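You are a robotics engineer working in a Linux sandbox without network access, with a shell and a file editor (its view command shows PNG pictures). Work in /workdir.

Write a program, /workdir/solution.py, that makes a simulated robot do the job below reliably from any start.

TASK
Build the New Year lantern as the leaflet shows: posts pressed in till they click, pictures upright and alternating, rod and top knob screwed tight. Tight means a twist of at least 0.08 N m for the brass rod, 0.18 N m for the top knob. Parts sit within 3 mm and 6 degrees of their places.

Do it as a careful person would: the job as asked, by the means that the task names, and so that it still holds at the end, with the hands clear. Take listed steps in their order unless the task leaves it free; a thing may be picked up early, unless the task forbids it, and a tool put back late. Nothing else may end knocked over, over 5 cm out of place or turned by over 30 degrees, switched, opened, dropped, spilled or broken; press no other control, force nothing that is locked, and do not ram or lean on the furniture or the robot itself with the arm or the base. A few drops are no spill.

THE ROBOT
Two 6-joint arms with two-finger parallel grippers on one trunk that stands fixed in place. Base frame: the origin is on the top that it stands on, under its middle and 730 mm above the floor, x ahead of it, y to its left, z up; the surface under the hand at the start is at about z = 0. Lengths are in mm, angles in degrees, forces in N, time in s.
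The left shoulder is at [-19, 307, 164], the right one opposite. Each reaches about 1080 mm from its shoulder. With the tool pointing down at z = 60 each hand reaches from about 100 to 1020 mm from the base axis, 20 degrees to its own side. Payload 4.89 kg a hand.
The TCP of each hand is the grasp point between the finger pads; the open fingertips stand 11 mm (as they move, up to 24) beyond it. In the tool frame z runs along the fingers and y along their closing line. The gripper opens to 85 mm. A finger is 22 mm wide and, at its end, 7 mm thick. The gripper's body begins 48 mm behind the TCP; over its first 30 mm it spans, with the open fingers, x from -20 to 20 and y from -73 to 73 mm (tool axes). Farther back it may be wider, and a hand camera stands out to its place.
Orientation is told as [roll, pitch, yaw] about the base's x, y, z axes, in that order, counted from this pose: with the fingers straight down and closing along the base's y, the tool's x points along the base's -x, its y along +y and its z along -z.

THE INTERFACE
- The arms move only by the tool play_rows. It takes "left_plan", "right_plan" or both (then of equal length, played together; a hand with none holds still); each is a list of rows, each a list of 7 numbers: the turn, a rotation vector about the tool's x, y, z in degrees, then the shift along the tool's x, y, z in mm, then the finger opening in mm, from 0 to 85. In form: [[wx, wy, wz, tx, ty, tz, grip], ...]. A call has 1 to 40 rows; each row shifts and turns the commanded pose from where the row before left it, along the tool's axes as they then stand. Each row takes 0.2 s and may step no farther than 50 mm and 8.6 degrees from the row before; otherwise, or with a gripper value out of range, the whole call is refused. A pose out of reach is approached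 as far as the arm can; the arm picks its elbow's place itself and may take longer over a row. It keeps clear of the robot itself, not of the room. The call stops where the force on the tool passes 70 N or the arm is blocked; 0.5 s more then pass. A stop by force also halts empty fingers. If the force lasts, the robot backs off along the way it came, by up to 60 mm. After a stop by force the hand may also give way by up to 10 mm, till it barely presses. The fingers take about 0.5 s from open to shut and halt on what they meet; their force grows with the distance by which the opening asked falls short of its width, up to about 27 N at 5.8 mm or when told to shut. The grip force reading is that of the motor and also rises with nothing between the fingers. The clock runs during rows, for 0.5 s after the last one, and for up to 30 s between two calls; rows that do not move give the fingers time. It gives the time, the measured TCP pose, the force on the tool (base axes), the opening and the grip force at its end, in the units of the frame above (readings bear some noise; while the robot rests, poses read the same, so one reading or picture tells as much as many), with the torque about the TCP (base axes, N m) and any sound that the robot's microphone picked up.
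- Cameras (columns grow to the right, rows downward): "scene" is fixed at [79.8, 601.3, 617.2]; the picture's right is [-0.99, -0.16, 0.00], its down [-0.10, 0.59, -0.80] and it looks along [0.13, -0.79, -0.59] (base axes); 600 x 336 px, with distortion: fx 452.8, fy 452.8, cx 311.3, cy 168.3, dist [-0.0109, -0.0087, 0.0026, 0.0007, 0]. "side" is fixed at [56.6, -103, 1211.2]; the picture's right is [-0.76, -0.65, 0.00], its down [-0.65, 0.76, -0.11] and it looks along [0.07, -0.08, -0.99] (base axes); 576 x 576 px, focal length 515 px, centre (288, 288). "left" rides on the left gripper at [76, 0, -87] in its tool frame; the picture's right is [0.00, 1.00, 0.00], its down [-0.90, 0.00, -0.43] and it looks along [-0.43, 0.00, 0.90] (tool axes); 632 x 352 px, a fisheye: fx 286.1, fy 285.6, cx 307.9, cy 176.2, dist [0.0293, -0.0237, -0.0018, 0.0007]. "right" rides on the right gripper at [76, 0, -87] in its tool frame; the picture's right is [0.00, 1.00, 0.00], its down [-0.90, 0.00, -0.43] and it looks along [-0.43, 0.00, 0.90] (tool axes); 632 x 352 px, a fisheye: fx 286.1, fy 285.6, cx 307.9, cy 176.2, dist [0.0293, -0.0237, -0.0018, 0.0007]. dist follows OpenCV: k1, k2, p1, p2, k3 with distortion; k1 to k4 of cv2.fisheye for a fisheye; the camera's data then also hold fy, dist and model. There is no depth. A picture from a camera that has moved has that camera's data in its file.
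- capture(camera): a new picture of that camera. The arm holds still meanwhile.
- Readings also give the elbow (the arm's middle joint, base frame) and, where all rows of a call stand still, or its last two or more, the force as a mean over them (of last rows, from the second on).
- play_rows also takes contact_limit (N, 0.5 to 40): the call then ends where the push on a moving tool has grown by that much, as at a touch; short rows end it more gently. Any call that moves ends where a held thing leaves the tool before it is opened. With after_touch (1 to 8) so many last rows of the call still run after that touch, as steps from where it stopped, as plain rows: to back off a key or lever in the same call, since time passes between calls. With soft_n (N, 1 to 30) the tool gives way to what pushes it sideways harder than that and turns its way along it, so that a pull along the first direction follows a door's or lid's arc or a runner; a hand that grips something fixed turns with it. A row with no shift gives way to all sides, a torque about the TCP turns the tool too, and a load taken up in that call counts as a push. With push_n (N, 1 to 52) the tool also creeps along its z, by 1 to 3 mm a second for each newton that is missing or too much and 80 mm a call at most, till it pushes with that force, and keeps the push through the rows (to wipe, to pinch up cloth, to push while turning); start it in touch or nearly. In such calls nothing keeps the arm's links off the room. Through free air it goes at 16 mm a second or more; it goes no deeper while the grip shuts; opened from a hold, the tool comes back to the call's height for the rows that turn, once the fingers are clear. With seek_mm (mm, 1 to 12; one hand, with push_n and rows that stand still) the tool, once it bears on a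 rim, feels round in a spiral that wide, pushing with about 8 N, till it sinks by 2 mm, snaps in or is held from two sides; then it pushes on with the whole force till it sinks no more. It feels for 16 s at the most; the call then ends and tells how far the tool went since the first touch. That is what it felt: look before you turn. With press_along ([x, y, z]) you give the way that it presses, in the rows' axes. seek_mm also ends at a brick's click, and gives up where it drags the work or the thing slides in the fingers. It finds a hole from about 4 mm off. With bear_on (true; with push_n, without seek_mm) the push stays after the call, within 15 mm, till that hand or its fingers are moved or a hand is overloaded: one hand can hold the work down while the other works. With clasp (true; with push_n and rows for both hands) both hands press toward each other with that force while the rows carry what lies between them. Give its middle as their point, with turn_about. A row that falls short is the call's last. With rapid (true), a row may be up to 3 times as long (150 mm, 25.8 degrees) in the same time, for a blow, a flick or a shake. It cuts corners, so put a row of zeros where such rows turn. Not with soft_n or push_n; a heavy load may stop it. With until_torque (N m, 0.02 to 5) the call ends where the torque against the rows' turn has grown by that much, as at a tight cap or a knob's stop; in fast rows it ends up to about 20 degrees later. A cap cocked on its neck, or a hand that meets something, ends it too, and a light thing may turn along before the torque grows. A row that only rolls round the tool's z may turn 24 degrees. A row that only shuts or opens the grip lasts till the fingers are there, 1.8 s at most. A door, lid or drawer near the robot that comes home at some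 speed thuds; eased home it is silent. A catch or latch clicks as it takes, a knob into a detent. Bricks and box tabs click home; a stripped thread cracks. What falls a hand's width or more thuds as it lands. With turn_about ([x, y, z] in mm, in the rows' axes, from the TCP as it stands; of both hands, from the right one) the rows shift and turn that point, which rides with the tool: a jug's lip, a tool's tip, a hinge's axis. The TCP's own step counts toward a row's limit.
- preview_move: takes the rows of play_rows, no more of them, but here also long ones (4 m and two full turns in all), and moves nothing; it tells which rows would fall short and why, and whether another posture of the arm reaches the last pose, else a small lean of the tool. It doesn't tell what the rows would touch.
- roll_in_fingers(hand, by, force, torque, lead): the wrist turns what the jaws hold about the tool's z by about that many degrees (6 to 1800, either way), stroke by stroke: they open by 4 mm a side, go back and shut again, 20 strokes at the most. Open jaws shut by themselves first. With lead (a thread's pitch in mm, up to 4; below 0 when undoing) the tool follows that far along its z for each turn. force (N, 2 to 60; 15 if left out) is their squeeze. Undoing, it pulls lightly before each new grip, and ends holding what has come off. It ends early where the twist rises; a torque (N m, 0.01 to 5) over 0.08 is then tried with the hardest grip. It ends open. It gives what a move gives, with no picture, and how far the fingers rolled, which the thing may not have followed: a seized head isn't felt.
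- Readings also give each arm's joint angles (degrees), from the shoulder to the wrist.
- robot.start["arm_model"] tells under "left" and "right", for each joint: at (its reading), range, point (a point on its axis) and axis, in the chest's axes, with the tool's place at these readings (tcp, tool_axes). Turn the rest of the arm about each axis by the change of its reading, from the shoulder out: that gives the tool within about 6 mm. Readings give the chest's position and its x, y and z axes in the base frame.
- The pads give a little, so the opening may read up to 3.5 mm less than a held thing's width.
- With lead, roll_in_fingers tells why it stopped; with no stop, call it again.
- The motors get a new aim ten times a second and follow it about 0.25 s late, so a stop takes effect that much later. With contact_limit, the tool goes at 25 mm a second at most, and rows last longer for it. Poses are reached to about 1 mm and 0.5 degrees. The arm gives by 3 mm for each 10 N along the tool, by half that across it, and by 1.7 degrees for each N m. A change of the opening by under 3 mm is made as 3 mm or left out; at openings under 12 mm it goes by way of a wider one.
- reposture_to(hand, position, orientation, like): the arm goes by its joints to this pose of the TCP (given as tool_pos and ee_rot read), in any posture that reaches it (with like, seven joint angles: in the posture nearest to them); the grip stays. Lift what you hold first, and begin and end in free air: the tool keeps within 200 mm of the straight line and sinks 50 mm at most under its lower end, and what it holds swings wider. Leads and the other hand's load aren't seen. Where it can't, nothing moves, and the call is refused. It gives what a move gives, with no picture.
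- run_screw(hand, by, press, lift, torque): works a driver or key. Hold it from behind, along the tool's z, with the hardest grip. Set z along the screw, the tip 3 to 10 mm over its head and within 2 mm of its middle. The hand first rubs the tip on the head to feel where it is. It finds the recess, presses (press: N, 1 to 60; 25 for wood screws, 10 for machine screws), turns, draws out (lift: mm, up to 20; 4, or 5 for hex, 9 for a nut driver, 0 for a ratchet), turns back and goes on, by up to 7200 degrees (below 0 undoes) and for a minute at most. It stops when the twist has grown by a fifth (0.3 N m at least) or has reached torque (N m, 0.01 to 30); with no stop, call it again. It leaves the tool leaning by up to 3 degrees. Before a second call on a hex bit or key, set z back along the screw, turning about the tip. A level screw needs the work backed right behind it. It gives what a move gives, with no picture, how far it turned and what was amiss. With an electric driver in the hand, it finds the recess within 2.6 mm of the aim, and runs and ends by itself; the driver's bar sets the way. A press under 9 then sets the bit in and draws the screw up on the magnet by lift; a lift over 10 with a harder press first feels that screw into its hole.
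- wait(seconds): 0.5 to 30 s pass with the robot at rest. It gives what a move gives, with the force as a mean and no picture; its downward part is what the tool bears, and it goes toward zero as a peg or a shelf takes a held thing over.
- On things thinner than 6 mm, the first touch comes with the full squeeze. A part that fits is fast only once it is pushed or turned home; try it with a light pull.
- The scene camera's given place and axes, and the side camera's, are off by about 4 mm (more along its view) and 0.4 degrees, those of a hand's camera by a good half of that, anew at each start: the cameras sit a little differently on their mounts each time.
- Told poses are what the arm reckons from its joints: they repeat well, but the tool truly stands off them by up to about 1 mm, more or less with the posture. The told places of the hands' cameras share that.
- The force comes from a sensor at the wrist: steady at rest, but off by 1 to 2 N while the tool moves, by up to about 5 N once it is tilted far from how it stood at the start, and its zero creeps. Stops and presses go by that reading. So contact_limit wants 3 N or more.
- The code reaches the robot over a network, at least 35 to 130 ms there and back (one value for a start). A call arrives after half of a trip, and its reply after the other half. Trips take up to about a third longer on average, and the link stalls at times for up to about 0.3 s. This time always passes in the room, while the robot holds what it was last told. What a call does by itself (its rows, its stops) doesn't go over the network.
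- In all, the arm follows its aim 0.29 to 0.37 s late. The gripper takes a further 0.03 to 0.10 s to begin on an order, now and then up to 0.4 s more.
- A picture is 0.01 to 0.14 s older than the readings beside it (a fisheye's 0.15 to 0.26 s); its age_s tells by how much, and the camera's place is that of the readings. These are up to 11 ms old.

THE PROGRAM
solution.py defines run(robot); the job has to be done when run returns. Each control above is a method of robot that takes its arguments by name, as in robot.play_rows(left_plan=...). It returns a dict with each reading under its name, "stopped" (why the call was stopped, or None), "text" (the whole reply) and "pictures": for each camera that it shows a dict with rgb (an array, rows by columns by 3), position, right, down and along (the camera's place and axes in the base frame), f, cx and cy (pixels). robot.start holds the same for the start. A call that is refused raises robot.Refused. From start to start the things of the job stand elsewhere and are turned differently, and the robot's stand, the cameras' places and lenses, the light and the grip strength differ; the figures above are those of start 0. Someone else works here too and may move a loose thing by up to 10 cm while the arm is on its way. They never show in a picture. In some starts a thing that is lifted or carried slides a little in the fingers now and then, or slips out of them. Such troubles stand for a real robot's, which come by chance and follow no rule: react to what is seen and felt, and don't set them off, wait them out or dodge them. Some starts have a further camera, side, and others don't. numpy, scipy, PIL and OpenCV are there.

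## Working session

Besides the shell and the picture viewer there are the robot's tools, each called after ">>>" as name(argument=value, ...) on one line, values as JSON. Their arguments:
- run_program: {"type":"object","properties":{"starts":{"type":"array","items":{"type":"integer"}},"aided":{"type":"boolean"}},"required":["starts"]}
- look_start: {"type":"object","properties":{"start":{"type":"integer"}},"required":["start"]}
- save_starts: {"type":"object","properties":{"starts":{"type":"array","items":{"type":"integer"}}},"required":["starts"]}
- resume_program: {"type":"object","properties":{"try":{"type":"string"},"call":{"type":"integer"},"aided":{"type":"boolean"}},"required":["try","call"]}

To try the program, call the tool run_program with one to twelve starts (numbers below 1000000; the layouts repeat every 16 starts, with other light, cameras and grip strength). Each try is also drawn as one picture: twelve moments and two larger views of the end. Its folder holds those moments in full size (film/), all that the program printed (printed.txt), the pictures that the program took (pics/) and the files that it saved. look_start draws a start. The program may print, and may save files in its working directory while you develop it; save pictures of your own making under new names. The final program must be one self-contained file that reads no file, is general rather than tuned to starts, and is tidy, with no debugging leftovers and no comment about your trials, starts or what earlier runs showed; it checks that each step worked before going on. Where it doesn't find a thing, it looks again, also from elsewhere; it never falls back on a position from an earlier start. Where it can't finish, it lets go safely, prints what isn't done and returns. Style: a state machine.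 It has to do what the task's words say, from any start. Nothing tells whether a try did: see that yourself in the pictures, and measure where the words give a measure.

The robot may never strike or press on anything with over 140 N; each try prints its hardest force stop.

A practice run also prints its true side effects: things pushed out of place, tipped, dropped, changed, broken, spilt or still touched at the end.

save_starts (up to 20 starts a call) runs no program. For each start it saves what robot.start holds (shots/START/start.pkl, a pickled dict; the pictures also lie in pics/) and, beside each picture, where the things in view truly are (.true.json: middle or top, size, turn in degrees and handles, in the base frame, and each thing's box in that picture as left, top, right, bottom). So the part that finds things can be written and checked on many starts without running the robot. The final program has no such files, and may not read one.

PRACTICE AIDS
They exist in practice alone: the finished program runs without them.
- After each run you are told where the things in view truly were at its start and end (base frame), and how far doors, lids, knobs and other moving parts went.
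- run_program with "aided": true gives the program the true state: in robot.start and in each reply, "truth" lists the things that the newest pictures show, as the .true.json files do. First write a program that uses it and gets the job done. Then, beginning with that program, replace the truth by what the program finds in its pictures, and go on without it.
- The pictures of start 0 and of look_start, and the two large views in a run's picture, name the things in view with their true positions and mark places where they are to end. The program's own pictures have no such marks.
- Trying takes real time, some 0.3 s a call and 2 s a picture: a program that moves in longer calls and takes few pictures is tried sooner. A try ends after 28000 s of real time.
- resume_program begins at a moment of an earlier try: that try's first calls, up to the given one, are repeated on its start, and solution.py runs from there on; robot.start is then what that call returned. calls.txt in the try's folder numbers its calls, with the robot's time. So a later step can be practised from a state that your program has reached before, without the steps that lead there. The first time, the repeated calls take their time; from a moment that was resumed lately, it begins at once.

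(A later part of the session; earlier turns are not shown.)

```bash
cd /workdir && cat src/k_job.py
```

```text
# ---------------------------------------------------------------- the job

class Step(collections.namedtuple("Step", "kind seats entry gates arrival short torque proud", defaults=(0, 0, 3.5))):
    """Where a part goes. Seats and heights are in the frame of what takes it.

    The part is carried to the height arrival, first meets what takes it at entry and passes tight openings at the
    gates. The fingers stop short of the seat by so much, and a screwed part is then tightened to the torque.
    It counts as seated where it seems to stand less than proud above its seat.
    """

    def above(self, height):
        """A height, counted from where the fingers stop."""
        return np.subtract(height, self.seats[0].p[2] + self.short)

    @property
    def column(self):
        """How far the hand comes straight down, and whether it must stand upright."""
        return self.above(self.arrival), self.torque > 0


def on_axis(z):
    return [flat((0, 0), 0, z)]


def pane_step(kind, sides):
    return Step(kind, [side_place(k, BASE_TOP - 12) for k in sides], ROOF_SEAT, (ROOF_SEAT, BASE_TOP), 170, 8.7, 0, 7)


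ROD_TOP, ROOF_SEAT = BASE_TOP + 175, CROWN_SEAT + 10
OVER_ROD = ROD_TOP + 30
POST_SEATS = [flat(POST_CIRCLE * heading(60 * k), 0, BASE_TOP - 10) for k in range(6)]
STEPS = [Step(ROD, on_axis(BASE_TOP), 37, (), 70, 8.3, 0.11),
         Step(RING, on_axis(BASE_TOP), ROD_TOP, (ROD_TOP, ROD_TOP - 20), OVER_ROD, proud=4),
         Step(TUBE, on_axis(BASE_TOP + 10), ROD_TOP, (BASE_TOP + 20,), OVER_ROD, proud=7),
         *6 * [Step(POST, POST_SEATS, BASE_TOP, (BASE_TOP,), 160, 2, proud=6)],
         Step(CROWN, on_axis(CROWN_SEAT), 132, (132, 128), OVER_ROD),
         *3 * [pane_step(BLOSSOM, (0, 2, 4))],
         *3 * [pane_step(BAMBOO, (1, 3, 5))],
         Step(ROOF, on_axis(ROOF_SEAT), ROD_TOP, (ROD_TOP - 35, ROD_TOP - 55, 140), OVER_ROD),
         Step(JADE, on_axis(ROOF_SEAT + 56), ROD_TOP, (ROD_TOP,), OVER_ROD),
         Step(KNOB, on_axis(ROOF_SEAT + 66), ROD_TOP, (), OVER_ROD, 7.4, 0.23)]
SHELVINGS = [*[Step(kind, [slot], 30, (30,), 150, proud=25) for kind in PANES for slot in RACK_SLOTS],
             *[Step(POST, [hole], 20, (20,), 150, proud=25) for hole in POST_HOLES],
             Step(ROD, [ROD_HOLE], 20, (20,), 60, proud=25)]
LEAST_SCORE = {ROOF: 0.42, CROWN: 0.5, BASE: 0.45, RACK: 0.24, STAND: 0.25, TUBE: 0.35, RING: 0.3, JADE: 0.2,
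               KNOB: 0.38}
PATIENCE = 12
AT_HOME = vec(40, 23)

# A part's trip by a move to a place, and the state that follows it.
Errand = collections.namedtuple("Errand", "part step move place then")


def on_table(kind, pose):
    level = pose.p[2]
    return Step(kind, [pose], level + 20, (level + 12,), level + 35)


class Job:
    """The state machine: each state does one piece of work and gives the next state.

    After a trouble the work goes on from the stage that it was in.
    """

    def __init__(self, robot):
        self.world = World()
        self.arm = Arm(robot, self.world)
        self.eye = Eye(self.arm, self.world)
        self.planner = Planner(self.arm, self.world)
        self.hand = Hand(self.arm, self.eye, self.planner)
        self.loose = {kind: Thing(kind) for kind in LEAST_SCORE}
        self.base, self.rack, self.stand = (self.loose[kind] for kind in (BASE, RACK, STAND))
        self.world.things = [*self.loose.values(), Thing(ROD, self.stand, ROD_HOLE),
                             *[Thing(POST, self.stand, hole) for hole in POST_HOLES],
                             *[Thing(PANES[k // 3], self.rack, slot) for k, slot in enumerate(RACK_SLOTS)]]
        self.views, self.surveyed, self.table_edge = [], NO_SOLIDS, TABLE_LOW[1]
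        self.homes, self.tracks = {}, NO_SOLIDS
        self.stage, self.troubles, self.missing = self.wake, 0, None
        self.errand = self.origin = self.unpressed = None

    def work(self):
        state = self.stage
        while state:
            note("state", self, state)
            self.world.haunts.clear()
            try:
                state = state()
            except Exception as trouble:
                print(f"Trouble: {trouble}.")
                note("trouble", trouble)
                self.troubles, self.missing = self.troubles + 1, getattr(trouble, "thing", None)
                state = self.recover
        self.report()

    def report(self):
        undone = [f"the {step.kind.name} is not in place" for step in STEPS[self.built:]]
        undone += ["a post has not clicked"] * bool(self.unpressed)
        undone += [f"the {holder.kind.name} is not back in its place" for holder in self.astray()]
        print(f"Not done: {'; '.join(dict.fromkeys(undone))}." if undone else "The lantern is built.")

    # ---- finding the things

    def wake(self):
        """Raises both arms without swinging them, the left one looking about on its way out of the work."""
        arm = self.arm
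        swing, roll = arm.joints[[0, 6]]
        if arm.joints[1] < -60:
            for lift, bend in ((-55, 25), (-30, 15), (0, 20)):
                arm.reposture("right", vec(swing, lift, 0, bend, lift + bend, 90, roll))
            arm.reposture("right", vec(40, 0, 0, 20, 20, 90, 40))
        else:
            arm.shift(max(0, 400 - arm.tool.p[2]) * UP)
        swing, roll = vec(arm.reply["left_joint angles"])[[0, 6]]
        for posture in ((0, 0, 70, 70, 90, roll), (0, 0, 70, 60, 100, 10), (-10, 0, 50, 15, 95, 10)):
            arm.reposture("left", vec(swing, posture))
            self.views.append(self.eye.snap("left"))
        arm.reposture("left", vec(swing, -20, 0, 40, 20, 90, 10))
        self.world.fixed = np.vstack([MAST, left_arm_balls(vec(arm.reply["left_joint angles"]))])
        return self.survey

    def survey(self):
        """Looks over the table; the shoulder only swings once the tall things near it are known."""
        self.stage = self.survey
        seen, near = np.zeros(len(TABLE_SPOTS)), 1 + 2 * (np.linalg.norm(TABLE_SPOTS - ARM_BASE, axis=1) < 380)
        for _ in range(3):
            self.views += self.eye.look_round(4, seen, self.arm.joints[:1], near)
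            self.take_stock()
            if self.rack.pose and self.stand.pose:
                self.views += self.eye.look_round(5, seen, None, near)
                self.take_stock()
                break
        if not (self.rack.pose and self.stand.pose):
            raise Trouble("the rack and the stand were not both found")
        return self.clear_rack

    def take_stock(self):
        """Finds every loose thing in the views, and what else stands on the table."""
        evidence, taken = Evidence(self.views), NO_SOLIDS
        for thing in self.loose.values():
            thing.put(None)
        for kind, thing in self.loose.items():
            riders = [(rider.kind, rider.seat) for rider in self.world.group(thing)[1:]]
            yaws = range(0, 360, 12) if riders else range(0, 60, 10) if kind.fold else (0,)
            pose, score = evidence.best(riders or [(kind, Pose())], yaws, taken)
            note("stock", thing, pose, score)
            if score > LEAST_SCORE[kind]:
                thing.put(pose)
                taken = np.vstack([taken, thing.solids()])
        for thing in self.loose.values():
            if thing.pose and thing.kind.fold:
                self.eye.settle_on(self.views, thing)
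        self.find_clutter(self.world.known())

    def find_clutter(self, surveyed):
        """Takes all that the first views show on the table, besides these solids, as being in the way."""
        self.surveyed = surveyed
        self.world.clutter, self.table_edge = clutter_seen(self.views, surveyed)

    # ---- choosing errands

    def goals(self, part, step, holder):
        """The poses at which the fingers may leave the part: those of the step's seats that no like part takes."""
        seats = [holder.pose @ seat if holder else seat for seat in step.seats]
        taken = [thing.pose(part.kind.middle) for thing in self.world.things
                 if thing.pose and thing is not part and thing.kind.blocks is part.kind.blocks]
        return [seat @ turned + step.short * UP for seat in seats for turned in symmetries(part.kind)
                if all(norm(seat(part.kind.middle) - middle) > 20 for middle in taken)]

    def moves(self, part, step, holder):
        return self.planner.moves(part, self.goals(part, step, holder), *step.column)

    def plan(self, part, step, holder, moves=None):
        """The errand that does the step with this part, or None."""
        move = self.planner.passable(part, moves or self.moves(part, step, holder), step.column[0])
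        if move is None:
            return None
        place = Thing(part.kind)
        place.put(move.goal, holder)
        return Errand(part, step, move, place, self.stage)

    def free_spots(self, thing, radius, keep_out=NO_SOLIDS):
        """The thing's own place and others, as far as they are clear out to the radius, and the room beyond that."""
        spots = np.array([(x, y, 0) for x in range(0, 720, 12) for y in range(-1140, 400, 12)], float)
        spots = np.vstack([thing.pose.p * (1, 1, 0), spots])
        others = np.vstack([self.world.solids(self.world.group(thing)), solid((0, 0), 0, 70), solid(ARM_BASE, 0, 100),
                            self.tracks, keep_out])
        gaps = np.minimum(footprint_gaps(spots, others), spots[:, 1] - self.table_edge - 30) - radius
        return spots[gaps > 0], gaps[gaps > 0]

    def shelvings(self, kind):
        return [(step, self.rack if kind in PANES else self.stand) for step in SHELVINGS if step.kind is kind]

    def resting_steps(self, thing, keep_out):
        """Steps that put a thing aside, each with what then holds it: its holder, upright on the table, or lying."""
        kind, pose = thing.kind, thing.pose
        yield from ((step, shelf) for step, shelf in self.shelvings(kind) if thing.holder is not shelf)
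        rests = [(Pose(), kind.radius, (pose.yaw,))] * (kind not in PANES)
        rests += [(kind.lying, kind.height / 2, range(0, 360, 30))] * bool(kind.lying and pose.tilt > 15)
        for rest, radius, yaws in rests:
            spots, gaps = self.free_spots(thing, radius + 14, keep_out)
            away, out = np.linalg.norm(spots - pose.p, axis=1), np.linalg.norm((spots - ARM_BASE)[:, :2], axis=1)
            cost = 0.2 * away + 1000 * (away < 30) + 2 * np.maximum(0, 350 - out) + np.maximum(0, out - 620)
            cost -= np.minimum(gaps, 56)
            for _ in range(min(8, len(cost))):
                spot = spots[cost.argmin()]
                cost[np.linalg.norm(spots - spot, axis=1) < 60] += 1000
                yield from ((on_table(kind, flat(spot, yaw) @ rest), None) for yaw in yaws)

    def parking(self, thing, keep_out=NO_SOLIDS, suits=lambda: True):
        """An errand that puts a thing aside where it suits, or lays it where it can be stood up from; or None."""
        start, held = (thing.holder, thing.seat), self.arm.held
        if thing is not held and not self.planner.takings(thing):
            return None
        standing = []
        for step, holder in list(self.resting_steps(thing, keep_out)):
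            goals, stands, self.arm.held = self.goals(thing, step, holder), step.seats[0].tilt < 15, None
            thing.put(goals[0] if goals else thing.pose, holder)
            suited = goals and (suits() or not stands and any(self.plan(thing, *way) for way in standing[:4]))
            (thing.holder, thing.seat), self.arm.held = start, held
            standing += [(step, holder)] * bool(suited and stands)
            errand = suited and self.plan(thing, step, holder)
            if errand:
                return errand
        return None

    def detour(self, errand):
        """Sets out on an errand that only prepares the work; those count against the patience."""
        self.troubles, self.errand = self.troubles + 1, errand
        return self.fetch if self.troubles <= PATIENCE else self.recover

    # ---- making room

    def shoulder_gap(self, holder, pose):
        """The room between the swinging shoulder and what the holder holds, were it at this pose."""
        edges = [rider.seat((x * rider.kind.radius, 0, 0)) for rider in self.world.group(holder)[1:] for x in (-1, 0, 1)]
        away = np.linalg.norm((pose(np.reshape(edges, (-1, 3))) - ARM_BASE)[:, :2], axis=1)
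        return away.min(initial=1e3) - SHOULDER_SWEEP

    def plan_tow(self, holder, lack, ignore=()):
        panes = self.world.group(holder)[1:] if holder is self.rack else []
        return self.planner.tow(holder, panes or [holder], lack, self.table_edge, ignore)

    def make_room(self, holder, suits=lambda pose: True):
        """Slides a holder out of the shoulder's sweep to a pose that suits, or sets out to move a part that hinders
        that. Gives the next state, or None where neither can be done."""
        riders = self.world.group(holder)[1:]

        def lack(pose):
            off_mast = min(norm((pose @ rider.seat).p[:2]) for rider in riders)
            return max(0, 150 - off_mast, 12 - self.shoulder_gap(holder, pose)) or float(not suits(pose))

        tow = self.plan_tow(holder, lack)
        if tow:
            self.troubles += 1
            self.homes.setdefault(holder, holder.pose)
            self.tracks = np.vstack([self.tracks, *map(holder.solids, [holder.pose] + tow.path)])
            self.hand.tow(holder, tow)
            return self.stage if self.troubles <= PATIENCE else self.recover
        near = [thing for thing in self.loose.values() if thing.pose and not thing.holder and
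                thing not in (self.rack, self.stand) and len(self.world.group(thing)) == 1]
        for thing in sorted(near, key=lambda thing: norm(thing.pose.p - holder.pose.p))[:4]:
            tow = self.plan_tow(holder, lack, [thing])
            errand = tow and self.parking(thing, np.vstack([holder.solids(pose) for pose in tow.path]))
            if errand:
                return self.detour(errand)
        return None

    def clear_rack(self):
        self.stage = self.clear_rack
        return self.shoulder_gap(self.rack, self.rack.pose) < 5 and self.make_room(self.rack) or self.place_base

    def rehearse(self):
        """The least merit among the best moves of all the steps, were the lantern built where the base now stands."""
        kept, least = [(thing, thing.holder, thing.seat) for thing in self.world.things], 2.0
        for step in STEPS:
            parts = self.parts_for(step)
            part, moves = self.choose(step, [part for part in parts if part.pose] or parts)
            if not (moves and moves[0].merit > 0.75) and part.pose:
                goals = self.goals(part, step, self.base)
                moves = self.planner.placings(part, goals, *step.column, upright_grips(step.kind))
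                beside, alone = (self.planner.access(part, self.base, pose) for pose in (self.base.pose, None))
                least = min(least, 0.05 if beside < 0 <= alone else 2.0) if moves else -1.0
< truncated lines 285-301 >
...m(gaps, 26) + np.maximum(0, 290 - np.linalg.norm(spots, axis=1)))
        cost[(out < SHOULDER_SWEEP + ROOF.radius + 8) | (out > 800)] = math.inf
        best = (0.0, None)
        for _ in range(6 + 3 * self.troubles):
            if cost.min(initial=math.inf) == math.inf or best[0] > 0.7:
                break
            spot = spots[cost.argmin()]
            cost[np.linalg.norm(spots - spot, axis=1) < 40] = math.inf
            stays = norm(spot - start.p) < 1
            errand = None if stays else self.plan(base, on_table(BASE, flat(spot, start.yaw)), None)
            if stays or errand:
                base.put(start if stays else errand.place.pose)
                best = max(best, (self.rehearse(), errand), key=lambda option: option[0])
                note("site", spot, best[0])
                base.put(start)
        if best[0] <= 0:
            raise Trouble("there is no place to build the lantern")
        self.errand = best[1] and best[1]._replace(then=self.calibrate)
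        return self.fetch if self.errand else self.calibrate

    def calibrate(self):
        self.stage, self.arm.opening = self.calibrate, 85.0
        self.eye.calibrate(self.base)
        self.troubles = 0
        return self.next_step

    # ---- building

    @property
    def built(self):
        """How many steps are done."""
        return len(self.world.group(self.base)) - 1

    def parts_for(self, step):
        return [thing for thing in self.world.things if thing.kind is step.kind and thing.holder is not self.base]

    def choose(self, step, parts):
        """The one of the parts that is best taken next for the step, and its moves."""
        best = (parts[0], [])
        for part in sorted((part for part in parts if part.pose), key=lambda part: -norm(part.pose.p - ARM_BASE)):
            moves = self.moves(part, step, self.base)
            if moves and (not best[1] or moves[0].merit > best[1][0].merit):
                best = (part, moves)
            if moves and moves[0].merit > 0.7:
                break
        return best

    def next_step(self):
        """Chooses how to do the next step: straight away, or by standing its part where it is better taken."""
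        self.stage = self.next_step
        if self.unpressed:
            return self.press
        if self.built == len(STEPS):
            return self.tidy
        step = STEPS[self.built]
        parts = [part for part in self.parts_for(step) if part.pose]
        if not parts:
            raise Missing(self.parts_for(step)[0], "has not been seen")
        shelved = [part for part in parts if part.holder in (self.rack, self.stand)]
        strays = sorted((part for part in parts if part not in shelved), key=lambda part: part is not self.arm.held)
        for group in [[part] for part in strays] + [shelved] * bool(shelved):
            part, moves = self.choose(step, group)
            self.errand = moves and self.plan(part, step, self.base, moves)
            if not self.errand or self.errand.move.merit < 0.45:
                least = 0.3 + (self.errand.move.merit if self.errand else 0)
                aside = self.parking(part, suits=lambda: any(m.merit > least for m in self.moves(part, step, self.base)))
                if aside:
                    return self.detour(aside)
            if self.errand:
                return self.fetch
            if part is self.arm.held:
                raise Trouble(f"there is nowhere to put the {step.kind.name}")
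        return self.unblock

    def unblock(self):
        """Slides a holder that keeps the hand from the next part, or pushes that part to a better place."""
        step = STEPS[self.built]
        for holder in (self.stand, self.rack):
            parts = [part for part in self.parts_for(step) if part.holder is holder]
            if parts or self.shoulder_gap(holder, holder.pose) < 5:
                state = self.make_room(holder, lambda at: not parts or self.planner.access(parts[0], holder, at) > 0.5)
                if state:
                    return state
        part = next((part for part in self.parts_for(step) if part.holder is None), None)
        if part is None:
            raise Trouble(f"there is no way to take the {step.kind.name}")
        sure, part.just_found = part.just_found, False
        walled_in = self.planner.access(part, self.base, None) >= 0
        beside = norm((part.pose(part.kind.middle) - self.base.pose.p)[:2]) < 200
        for thing in ([part] * (beside or not walled_in) + [self.base] * walled_in) * sure:
            shove = self.planner.shove(thing, part)
            if shove:
                self.hand.shove(thing, shove)
                raise Missing(thing, "had to be pushed aside")
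        raise Missing(part, "cannot be taken as it seems to lie")

    def fetch(self):
        """Takes the errand's part; one that is already in its thread is only gripped."""
        part, step, move, place, _ = self.errand
        note("move", part, move)
        if part is self.arm.held:
            return self.bring
        self.origin, off = part.pose, part.pose.p - place.pose.p
        if step.torque and norm(off[:2]) < 4 and off[2] < -2:
            self.hand.approach(part, move.grip, move.way_in)
            self.hand.close_on(part, move.grip, move.way_in)
            return self.tighten
        self.hand.take(part, move.grip, move.way_in)
        return self.bring

    def over(self, height):
        """The tool pose that holds the errand's part over its place, at this height on what takes it."""
        return self.hand.tool_for(self.errand.place.pose) + self.errand.step.above(height) * UP

    def bring(self):
        """Carries the part to just over its place and measures both from there."""
        arm, hand, eye, (part, step, _, place, _) = self.arm, self.hand, self.eye, self.errand
        if place.holder is self.base and part.kind.radius > 27 and self.troubles:
            for past_part in eye.look_about(place.pose.p, 300, [(0, 1, 0)]):
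                eye.confirm(past_part, self.base, disc(12), range(-6, 7, 2))
        hand.go(self.over(step.arrival))
        if step.arrival > step.entry + HOVER + 12 and not arm.line(self.over(step.entry + HOVER), 5, contact_limit=5):
            raise Missing(place.holder)
        if part.kind is not BASE:
            view = eye.snap()
            hand.measure_held(view)
            if place.holder and part.kind is not ROOF:
                before = place.holder.pose
                eye.confirm(view, place.holder, disc(8), (-3, -1.5, 0, 1.5, 3))
                if part.kind in (RING, TUBE):  # they hide so much of the base that the view only shows it is there
                    self.base.put(before)
        unsure = step.torque or hand.doubt > 1 or self.troubles
        return self.gauge if unsure and place.holder and part.kind in GAUGE_ASIDE else self.fit

    def gauge(self):
        """Finds by touch how far the part hangs down, and measures it again."""
        part, step, _, place, _ = self.errand
        self.hand.gauge(place.pose + step.above(BASE_TOP if step is STEPS[0] else step.entry) * UP)
        self.hand.measure_held(self.eye.snap(), gauged=True)
        return self.fit(gauged=True)

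    def fit(self, gauged=False):
        """Lowers the part into its place and lets go of it, unless it is to be screwed."""
        arm, hand, (part, step, move, place, _) = self.arm, self.hand, self.errand
        gates, arm.snapped = step.above(step.gates), False
        arm.settle(self.over(step.entry + (5 if gauged else 11)), 0.4 if place.holder else 2)
        if place.holder is None:
            hand.lower(hand.tool_for(place.pose), gates, limit=5 if part.kind is BASE else 3.5, beyond=4)
        else:
            sure, beyond = gauged or part.kind not in GAUGE_ASIDE, 0 if part.kind in PANES and step.short else 2.5
            tool = hand.feel_in(place.pose, gates, beyond, step.above(step.entry) / 2 if step.torque else 2.5, NUDGES * sure)
            if tool is None and sure:
                raise Trouble(f"the {part.kind.name} does not go in")
            if tool is None:
                arm.line(self.over(step.entry + HOVER), 8)
                return self.gauge
            if step.torque:
                return self.tighten
            if part.kind is POST and place.holder is self.base:
                if not arm.snapped:
                    hand.lower(tool, (), limit=13, beyond=8)
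                self.unpressed = None if arm.snapped else part
        hand.let_go(place.pose - step.short * UP if place.holder else part.kind.resting(place.pose), place.holder)
        arm.shift(BACK_OFF * move.way_out, 12)
        return self.press if self.unpressed else self.check

    def press(self):
        post = self.unpressed
        if not self.hand.press(post.pose((0, 0, POST.height + 2)), 48):
            raise Missing(post, "did not click")
        self.unpressed = None
        return self.check

    def tighten(self):
        part, step, move, place, _ = self.errand
        self.arm.held = None
        part.put(place.pose - step.short * UP)
        tight = self.hand.screw(step.torque)
        self.arm.set_fingers(move.grip.opening)
        self.arm.shift(BACK_OFF * move.way_out, 12)
        if not tight:
            raise Missing(part, "does not come tight")
        part.put(part.pose, self.base)
        return self.check

    def sits(self, part, step, views):
        """Whether the views show the part as deep in its seat as it should be."""
        seat, heights = part.seat, np.linspace(-3 * UP, 16 * UP, 20)
        found = views and self.eye.measure(views, part, heights, slack=vec(0.5, 0.5, 3, 0.5, 0.5, 0))
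        proud, part.seat = part.seat.p[2] - seat.p[2], seat
        note("check", part, found, proud)
        return found and proud < step.proud

    def check(self):
        """Looks whether the part is where it was left; where that seems not so, also from other sides."""
        eye, (part, step, _, place, then) = self.eye, self.errand
        view = eye.snap()
        eye.confirm(view, place.holder or part, disc(8, 1.2), range(-30, 30, 2) if step.torque else range(-8, 9, 2))
        if place.holder is self.base:
            top = part.pose(2 * part.kind.middle)
            if not (part.kind is POST or self.sits(part, step, [view]) or self.sits(part, step, eye.look_about(top, 230))):
                raise Missing(part, "does not seem to sit in its place")
            self.troubles, self.planner.failed = 0, []
        return then

    # ---- after a trouble

    def recover(self):
        """Draws back; where the troubles do not end, gives up the stage for the tidying or the finish."""
        if self.troubles > PATIENCE:
            self.troubles, self.missing = 0, None
            self.stage = {self.tidy: self.finish, self.finish: None}.get(self.stage, self.tidy)
        if self.stage is None:
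            return None
        self.hand.draw_back()
        return self.search if self.missing else self.resume

    def search(self):
        """Finds the missing thing anew; a part that turns out to sit in a seat counts as put there."""
        thing, errand, self.missing = self.missing, self.errand, None
        last, seatings, guesses = thing.pose, self.shelvings(thing.kind), [thing.pose]
        if errand and errand.part is thing:
            guesses += [self.origin, errand.place.pose - errand.step.short * UP]
            if errand.place.holder and (thing.holder is self.base or not errand.step.torque):
                seatings.append((errand.step, errand.place.holder))
        thing.put(last)
        self.unpressed = None if thing is self.unpressed else self.unpressed
        if self.eye.search(thing, [pose for pose in guesses if last and pose and norm((pose.p - last.p)[:2]) < 40]):
            self.lodge(thing, seatings)
            if not last:
                self.find_clutter(np.vstack([self.surveyed, thing.solids()]))
            if thing is self.base and not self.built and self.stage in (self.calibrate, self.next_step):
                self.stage = self.place_base
        else:
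            print(f"The {thing.kind.name} was not found.")
            thing.put(last if thing in (self.base, self.rack, self.stand) else None)
        return self.resume

    def lodge(self, part, seatings):
        for step, holder in seatings:
            for seat in (goal - step.short * UP for goal in self.goals(part, step, holder)):
                x, y, z = seat.inverse()(part.pose.p)
                twisted = seat.gap_to(part.pose)[1] if part.kind.fold else part.pose.tilt
                if abs(x) < (15 if holder is self.rack else 3) and abs(y) < 3 and -25 < z < step.proud and twisted < 5:
                    part.put(seat if holder is self.base else part.pose - z * UP, holder)
                    part.just_found = holder is not self.base
                    self.unpressed = part if part.kind is POST and holder is self.base else self.unpressed
                    return

    def resume(self):
        """Goes on with the stage; first puts down what is held, unless the stage is to try again with it."""
        held = self.arm.held
        again = self.stage == self.next_step and self.errand and self.errand.place.holder is self.base
        if held is None or self.stage == self.finish or again and self.troubles % 3:
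            return self.stage
        self.errand = self.parking(held)
        if not self.errand:
            raise Trouble(f"there is nowhere to put the {held.kind.name}")
        return self.fetch

    # ---- ending

    def homesick(self, holder, share, pose):
        """By how much a holder at this pose would be farther from its home than this share of what will do."""
        return np.maximum(0, pose.gap_to(self.homes[holder]) - share * AT_HOME) @ (1, 1.6)

    def astray(self):
        return [holder for holder in self.homes if self.homesick(holder, 1, holder.pose)]

    def tidy(self):
        """Slides the rack and the stand back to where they stood."""
        self.stage = self.tidy
        for holder, share in itertools.product(reversed(self.homes), (0.5, 0.85)):
            lack = functools.partial(self.homesick, holder, share)
            tow = lack(holder.pose) > 6 and self.plan_tow(holder, lack)
            if tow:
                self.troubles += 1
                self.hand.tow(holder, tow)
                return self.tidy if self.troubles <= PATIENCE else self.finish
        return self.finish

    def finish(self):
        """Sets down what may still be held, and takes the hand well away from the lantern."""
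        self.stage, arm = self.finish, self.arm
        if arm.held:
            self.hand.lower(arm.aim - arm.held.points[:, 2].min() * UP, limit=4)
            self.hand.let_go(arm.held.pose)
            arm.shift(BACK_OFF * UP, 12)
        if self.base.pose:
            self.eye.look_at(self.base.pose((0, 0, 100)), 400)
        return None


def run(robot):
    Job(robot).work()
```

```bash
cd /workdir && sed -n 280,305p src/k_job.py && cat src/h_hand.py && cat ex/dbg.py
```

```text
            if not (moves and moves[0].merit > 0.75) and part.pose:
                goals = self.goals(part, step, self.base)
                moves = self.planner.placings(part, goals, *step.column, upright_grips(step.kind))
                beside, alone = (self.planner.access(part, self.base, pose) for pose in (self.base.pose, None))
                least = min(least, 0.05 if beside < 0 <= alone else 2.0) if moves else -1.0
            if least < 0:
                break
            least = min([least] + [move.merit for move in moves[:1]])
            part.put(moves[0].goal - step.short * UP if moves else self.base.pose @ step.seats[0], self.base)
        for thing, holder, seat in kept:
            thing.holder, thing.seat = holder, seat
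        return least

    def place_base(self):
        """Chooses a pose for the base at which every step can be done, and sets out to take it there."""
        self.stage, base, start = self.place_base, self.base, self.base.pose
        if not start:
            raise Missing(base, "has not been seen")
        spots, gaps = self.free_spots(base, BASE.radius + 4)
        away, out = np.linalg.norm(spots - start.p, axis=1), np.linalg.norm((spots - ARM_BASE)[:, :2], axis=1)
        cost = (0.1 * away - 45 * (away < 1) + 1.2 * np.maximum(0, 365 - out) + 0.15 * np.maximum(0, out - 520) -
                0.8 * np.minimum(gaps, 26) + np.maximum(0, 290 - np.linalg.norm(spots, axis=1)))
        cost[(out < SHOULDER_SWEEP + ROOF.radius + 8) | (out > 800)] = math.inf
        best = (0.0, None)
        for _ in range(6 + 3 * self.troubles):
            if cost.min(initial=math.inf) == math.inf or best[0] > 0.7:


# ---------------------------------------------------------------- handling the parts

NUDGES = [reach * heading(40 * reach + 360 * k / count)
          for reach, count in ((0.7, 6), (1.4, 6), (2.2, 9), (3.1, 12)) for k in range(count)]
SLIDES = np.linspace(0 * UP, -20 * UP, 21)
HOVER = 24.0
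# A picture hardly shows how far these parts have slid down in the fingers; a touch this far from their place does.
GAUGE_ASIDE = {ROD: 22, POST: 12, BLOSSOM: 10, BAMBOO: 10, KNOB: 8.5}


class Hand:
    """Takes, fits, presses and screws the parts."""

    def __init__(self, arm, eye, planner):
        self.arm, self.eye, self.planner, self.world = arm, eye, planner, arm.world
        self.doubt = 1.0

    def go(self, tool):
        try:
            self.arm.travel(tool)
        except Trouble as trouble:
            self.planner.failed += [] if isinstance(trouble, Missing) else [tool]
            raise

    def approach(self, thing, grip, way_in):
        """Brings the open fingers near the thing and measures it from there; a pane is not looked at edge-on."""
        arm, eye, near = self.arm, self.eye, thing.pose @ grip.tool + BACK_OFF * way_in
        arm.opening = grip.opening
        if thing.kind in PANES and grip.width < 10:
            room, asides = arm.room(), [near + side * near.R[:, 1] + 10 * UP for side in (-62, 62, -40, 40, -25, 25)]
            near = next((tool for tool in asides if np.all(room(joints_for(tool)) > (10, 6, 4))), near)
        self.go(near)
        view = eye.snap()
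        if thing.holder is None:
            turns = range(-6, 7, 2) if (thing.kind.fold or thing.pose.tilt > 15) and not thing.just_found else (0,)
            eye.confirm(view, thing, disc(3 if thing.just_found else 16, 1.25), turns)
            return
        eye.confirm(view, thing.holder, disc(12, 1.5), (-4, -2, 0, 2, 4))
        play = thing.kind in PANES
        along_slot = np.outer(np.linspace(-12, 12, 25) * play, thing.pose.R[:, 0])
        eye.confirm(view, thing, along_slot, slack=vec(3, 0.4, 0, 0.5, 0.1, 0.3) * play)

    def close_on(self, thing, grip, way_in):
        """Closes the fingers on a thing that has just been measured."""
        arm, tool = self.arm, thing.pose @ grip.tool
        arm.ease(tool + (BACK_OFF - 8) * way_in)
        if not arm.line(tool, 5, contact_limit=5) and norm(arm.tool.p - tool.p) > 1.5:
            arm.shift(BACK_OFF / 2 * way_in, 10)
            self.planner.failed.append(tool + 5 * UP)
            raise Missing(thing, "cannot be reached as it seemed")
        arm.set_fingers(grip.width - 3.5 if thing.kind is TUBE else 0)
        note("grasp", thing, grip, arm)
        if not max(arm.opening + 0.6, 0.85 * grip.width - 2) < arm.gap < grip.width + 3:
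            arm.set_fingers(grip.opening)
            arm.shift(BACK_OFF * way_in, 15)
            raise Missing(thing, "is not between the fingers")

    def take(self, thing, grip, way_in):
        """Measures a thing, grips it and lifts it free."""
        arm = self.arm
        self.approach(thing, grip, way_in)
        lift, self.doubt = self.planner.lift(thing), 1.0 if thing.pose.tilt < 4 else 2.5
        self.close_on(thing, grip, way_in)
        meant, found = grip.tool.inverse(), arm.tool.inverse() @ thing.pose
        swivel = turn(rotvec_of(found.R @ meant.R.T) * (0, 1, 0))
        thing.put(arm.tool @ Pose((found.p[0], meant.p[1], found.p[2]), swivel @ meant.R), arm)
        arm.held, arm.grip = thing, grip
        arm.least_gap = max(arm.opening + 0.25 * (arm.gap - arm.opening), arm.gap - 3)
        lifted = arm.aim + lift * UP
        if not arm.line(lifted, 10):
            arm.line(lifted + 20 * UP, 10)

    def let_go(self, pose, holder=None):
        thing, self.arm.held = self.arm.held, None
        thing.put(pose, holder)
        self.arm.set_fingers(self.arm.grip.opening)

    def draw_back(self):
        """Lifts the hand, with what it holds, out of whatever it may be in, but no farther than to a touch."""
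        arm = self.arm
        arm.aim = arm.tool
        if not arm.held and arm.gap > arm.opening + 1:
            arm.set_fingers(arm.gap + 10)
        if arm.room()(arm.joints)[0] < 15:
            arm.shift((self.planner.lift(arm.held) if arm.held else 40) * UP, 5, contact_limit=8)

    def tow(self, holder, tow):
        """Slides a holder over the table."""
        arm = self.arm
        self.approach(tow.handle, tow.grip, tow.way_in)
        self.close_on(tow.handle, tow.grip, tow.way_in)
        hold = holder.pose.inverse() @ arm.tool
        tools = [holder.pose @ tow.path[0].inverse() @ pose @ hold for pose in tow.path]
        arm.play([a.towards(b, k / 4) for a, b in zip(tools, tools[1:]) for k in (1, 2, 3, 4)], contact_limit=10)
        pose = arm.tool @ hold.inverse()
        holder.put(flat(pose.p, pose.yaw))
        arm.set_fingers(tow.grip.opening)
        arm.shift(BACK_OFF * UP, 12)
        self.eye.confirm(self.eye.snap(), holder, disc(14, 1.5), range(-6, 7, 2))

    def shove(self, thing, shove):
        """Pushes a thing over the table with the shut fingertips."""
        arm = self.arm
        arm.opening = 0.0
        self.go(shove.tool + BACK_OFF * shove.way_in)
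        arm.ease(shove.tool)
        arm.line(shove.tool + shove.stroke, 5, contact_limit=6)
        thing.put(thing.pose + (arm.tool.p - shove.tool.p) * (1, 1, 0))
        arm.shift(BACK_OFF * shove.way_out, 12)

    def measure_held(self, view, gauged=False):
        """Finds how the held thing sits in the fingers: about as it was taken, unless it clearly looks slid."""
        thing, doubt = self.arm.held, self.doubt
        turns, twist = (np.arange(-15, 16, 1.5), 2) if thing.kind is ROOF else ((0,), 0.5 * bool(thing.kind.fold))
        seen = self.eye.sighting([view], [thing], disc(0), turns, doubt * vec(0.8, 0.8, 0.2, 0.3, 0.3, twist))
        if not gauged and (doubt > 1 or thing.kind not in GAUGE_ASIDE):
            slides = SLIDES if doubt == 1 else disc(20, 1.5)[:, :2] @ self.arm.tool.R[:, ::2].T
            slid = self.eye.sighting([view], [thing], slides, turns, doubt * vec(0.3, 0.3, 3, 0.2, 0.2, twist))
            seen = slid if slid.on_edges > seen.on_edges + 0.12 else seen
        note("measure", thing, seen.pose, seen.on_edges, seen.tone, [view], None, seen.good)
        if seen.good:
            thing.put(seen.pose, self.arm)

    def gauge(self, pose):
        """Touches the held thing down on the surface beside this pose, which tells how far it hangs down."""
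        arm, thing, tool = self.arm, self.arm.held, self.tool_for(pose)
        aside = GAUGE_ASIDE[thing.kind] * (pose if thing.kind in PANES else tool).R[:, 1] * (1, 1, 0)
        merit = self.planner.judge(arm.gap, [thing])
        tool = max(tool + aside, tool - aside, key=lambda beside: merit([beside]))
        arm.ease(tool + (arm.aim.p[2] - tool.p[2]) * UP)
        above = arm.aim
        self.lower(tool, limit=4, beyond=12)
        thing.put(thing.pose + (pose.p[2] - thing.pose.p[2]) * UP, arm)
        arm.line(above, 10)

    def tool_for(self, pose):
        """The tool pose that holds the held thing at this pose."""
        return pose @ self.arm.held.seat.inverse()

    def lower(self, tool, gates=(), limit=5.0, beyond=1.5):
        """Goes straight down to the tool pose, slowly past the gates; gives the height at which a touch stopped it."""
        heights, z = [], self.arm.aim.p[2] - tool.p[2]
        while z > -beyond:
            z = max(-beyond, z - np.clip(np.abs(z - vec(gates, 0)).min() - 4, 1.2, 4.8))
            heights.append(z)
        self.arm.play([tool + z * UP for z in heights], contact_limit=limit)
        note("lower", self.arm, tool)
        return self.arm.tool.p[2] - tool.p[2]

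    def feel_in(self, goal, gates, beyond, within, nudges):
        """Lowers the held thing to its goal, nudging it about where it catches. Gives the tool pose there, or None."""
        arm, caught = self.arm, math.inf
        tool = centre = self.tool_for(goal)
        stretch = vec(2, 0.8, 0) if arm.held.kind in PANES else 1.0
        while True:
            left = self.lower(tool, vec(gates, caught), beyond=beyond)
            if left < max(within, min(gates, default=0) - 3.5) or arm.snapped and arm.held.kind is POST:
                return tool
            if left < caught - 3:
                caught, centre, untried = left, tool, list(nudges)
            if not untried:
                return None
            tool = centre + goal.R @ (untried.pop(0) * stretch)
            arm.play([arm.aim + 3 * UP] + 2 * [tool + (caught + 3) * UP])

    def press(self, top, force):
        """Presses straight down on a point with the shut fingertips; tells whether it snapped."""
        arm = self.arm
        merit = self.planner.judge(0, ())
        tools = [Pose(top + fingertip(0) * UP, tool_axes(yaw)) for yaw in range(0, 360, 15)]
        tool = max(tools, key=lambda at: merit([at + z * UP for z in (12, 30, 50)]) - at.gap_to(arm.tool)[1] / 400)
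        arm.opening, arm.snapped = 0.0, False
        self.go(tool + 30 * UP)
        arm.ease(tool + 8 * UP)
        self.lower(tool, limit=6, beyond=12)
        for push in (force * 0.5, force * 0.75, force):
            if not arm.snapped:
                arm.play([arm.aim] * 8, push_n=push)
        arm.line(tool + 45 * UP, 15)
        return arm.snapped

    def screw(self, torque):
        """Turns what is between the fingers, and leaves them open; tells whether it came this tight."""
        arm = self.arm
        for _ in range(5):
            arm.reply = arm.robot.roll_in_fingers(hand="right", by=1080, force=15, torque=torque, lead=1.25)
            arm.aim, arm.opening = arm.tool, min(arm.gap, 85.0)
            note("screw", arm)
            why = arm.reply["stopped"] or ""
            if "torque asked for" in why or "nothing" in why:
                return "torque asked for" in why
        return False


# ======== debugging hooks
import pickle, time, traceback, sys, os
np.set_printoptions(precision=1, suppress=True, linewidth=200)
D = dict(calls=0, truth=[], t=0, n=0, job=None, takes={})
NAMES = {'base': 'lantern base', 'crown': 'lantern crown', 'roof': 'lantern roof', 'rod': 'brass rod', 'post': 'lantern post'}
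SABOTAGE = {}
class Spy:
    def __init__(s, robot): s._r = robot; s.start = robot.start; s.Refused = robot.Refused
    def __getattr__(s, name):
        f = getattr(s._r, name)
        def g(**k):
            if name == 'play_rows' and D.get('drop') is not None and len(k['right_plan']) > 4:
                rows = k['right_plan']; n = int(D.pop('drop') * (len(rows) - 3)); g0 = rows[0][6]; wide = min(85, D['job'].arm.gap + 14); say('  SABOTAGE row', n, 'of', len(rows))
                k['right_plan'] = rows[:n] + [row[:6] + [wide] for row in rows[n:n + 2]] + [[0] * 6 + [wide]] * 2 + [[0] * 6 + [g0]] * 3
            r = f(**k); D['calls'] += 1; D['t'] = r.get('t', D['t'])
            if name == 'capture': D['truth'] = r.get('truth', []); D['pic'] = D['calls']
            return r
        return g
def dump(job):
    W = job.world; ix = lambda h: None if h is None else 'arm' if h is job.arm else W.things.index(h)
    return dict(things=[(ix(t.holder), t.seat and (t.seat.p, t.seat.R)) for t in W.things], tool=(job.arm.tool.p, job.arm.tool.R), q=job.arm.joints,
                mount=(job.eye.mount.p, job.eye.mount.R), clutter=W.clutter, fixed=W.fixed, edge=job.table_edge, tracks=job.tracks,
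                home={W.things.index(h): (p.p, p.R) for h, p in job.homes.items()}, gap=job.arm.gap, opening=job.arm.opening, calls=D['calls'], truth=D['truth'])
LOGF = open('log.txt', 'w')
def say(*a): print(f"[{D['calls']} {D['t']:.0f}s]", *a, file=LOGF, flush=True)
def off_truth(thing, pose):
    c = pose((0, 0, thing.kind.height / 2)); T = [t for t in D['truth'] if t['name'] == NAMES.get(thing.kind.name, thing.kind.name)]
    if not T: return ''
    t = min(T, key=lambda t: norm(vec(t['centre']) - c)); per = 360 / thing.kind.fold if thing.kind.fold else 0
    return f"err {c - t['centre']} yaw {wrap(pose.yaw - t['yaw'], per) if per else 0:.0f} tilt {pose.tilt:.1f}/{t['tilt']}"
REC = []
def note(tag, *a):
    if tag == 'play':
        r = a[0].reply
        if r['stopped']: say('  stop:', r['stopped'][:110].replace('the force on the tool changed by as much as was asked', 'LIM').split('; the comm')[0], 'F', a[0].force, 'p', a[0].tool.p)
        if 'heard' in r['text']: say('  ', r['text'][r['text'].index('heard'):][:40].split('\n')[0])
    elif tag == 'measure':
        thing, pose, on_edges, tone, views, shape, found = a
        say(f"  see {thing.kind.name} {'ok' if found else 'NO'} q {on_edges:.2f} tone {tone if tone is None else round(tone, 2)} moved {pose.p - thing.pose.p} {wrap(pose.yaw - thing.pose.yaw):.1f}", off_truth(thing, pose))
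        REC.append(dict(dump(D['job']), thing=D['job'].world.things.index(thing), pose=(pose.p, pose.R), q_edges=on_edges, tone=tone, pic=D['pic'], state=D['state']))
    elif tag == 'candidates':
        thing, centre, reach, guesses, views, found = a
        for merit, seen in found[:3]:
            say(f"  cand {thing.kind.name} {merit:.2f} q {seen.on_edges:.2f} tone {seen.tone and round(seen.tone, 2)} at {seen.pose(thing.kind.middle)} z {seen.pose.R[:, 2]}", off_truth(thing, seen.pose))
        REC.append(dict(dump(D['job']), thing=None, state='cand', what=D['job'].world.things.index(thing), centre=centre, reach=reach, guesses=[(g.p, g.R) for g in guesses], views=[v.rec for v in views], found=[(m, (s.pose.p, s.pose.R), s.on_edges, s.tone) for m, s in found]))
    elif tag == 'calibrate': say('  calibrate q %.2f' % a[2], 'mount', a[3].p, np.round(rotvec_of(a[3].R) * 10) , off_truth(a[0], a[1]))
    elif tag == 'grasp': say('  grasp', a[0].kind.name, 'gap', a[2].gap, 'F', a[2].force, 'off', a[2].tool.p - a[2].aim.p)
    elif tag == 'lower': say('  lower', a[0].tool.p - a[1].p, 'F', a[0].force)
    elif tag == 'screw': say('  screw', a[0].reply['stopped'], a[0].tool.p, {k: v for k, v in a[0].reply.items() if 'roll' in k or k in ('right_torque', 'right_finger_gap')})
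    elif tag == 'stock': D.setdefault('stock', {})[a[0].kind.name] = f"{a[0].kind.name[:5]} {a[1].p[0]:.0f},{a[1].p[1]:.0f} {a[2]:.2f}"
    elif tag == 'site': say('  site', a[0], round(a[1], 2))
    elif tag == 'move':
        t = a[0].pose @ a[1].grip.tool; g = a[1].goal @ a[1].grip.tool
        say('  move', a[0].kind.name, a[0].pose.p, 'z', np.round(t.R[:, 2] * 10), 'to', a[1].goal.p, 'z', np.round(g.R[:, 2] * 10), 'merit %.2f' % a[1].merit, 'w', a[1].grip.width)
    elif tag == 'trouble':
        say('Trouble:', a[0])
        if not isinstance(a[0], Trouble): say(''.join(traceback.format_exception(a[0])))
    elif tag == 'check': say('  check', a[0].kind.name, a[1], '%.1f' % a[2])
    elif tag == 'state':
        D['job'], D['state'] = a[0], a[1].__name__
        if D.get('stock'): say('  stock', '; '.join(D.pop('stock').values()))
        say(D['state'], f'cpu {time.process_time():.0f}')
        REC.append(dict(dump(a[0]), state=D['state'], thing=None))
    else: say('  ' + tag, *a)
_snap = Eye.snap
def snap(self, hand='right'):
    view = _snap(self, hand)
    view.rec = dict(pic=D['pic'], tool=(view.tool.p, view.tool.R), gap=self.arm.gap, q=self.arm.joints, mount=(self.mount.p, self.mount.R))
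    return view
Eye.snap = snap
_take = Hand.take
def take(self, thing, grip, way_in):
    _take(self, thing, grip, way_in)
    name = thing.kind.name; n = D['takes'][name] = D['takes'].get(name, 0) + 1
    how = D['plan'].get((name, n))
    D['drop'] = how
Hand.take = take
_run = run
def run(robot):
    D['plan'] = SABOTAGE.get(int(os.getcwd().split('start')[-1]), {})
    try: _run(Spy(robot))
    except Exception: traceback.print_exc(file=sys.stdout)
    finally: pickle.dump(REC, open('rec.pkl', 'wb'))
```

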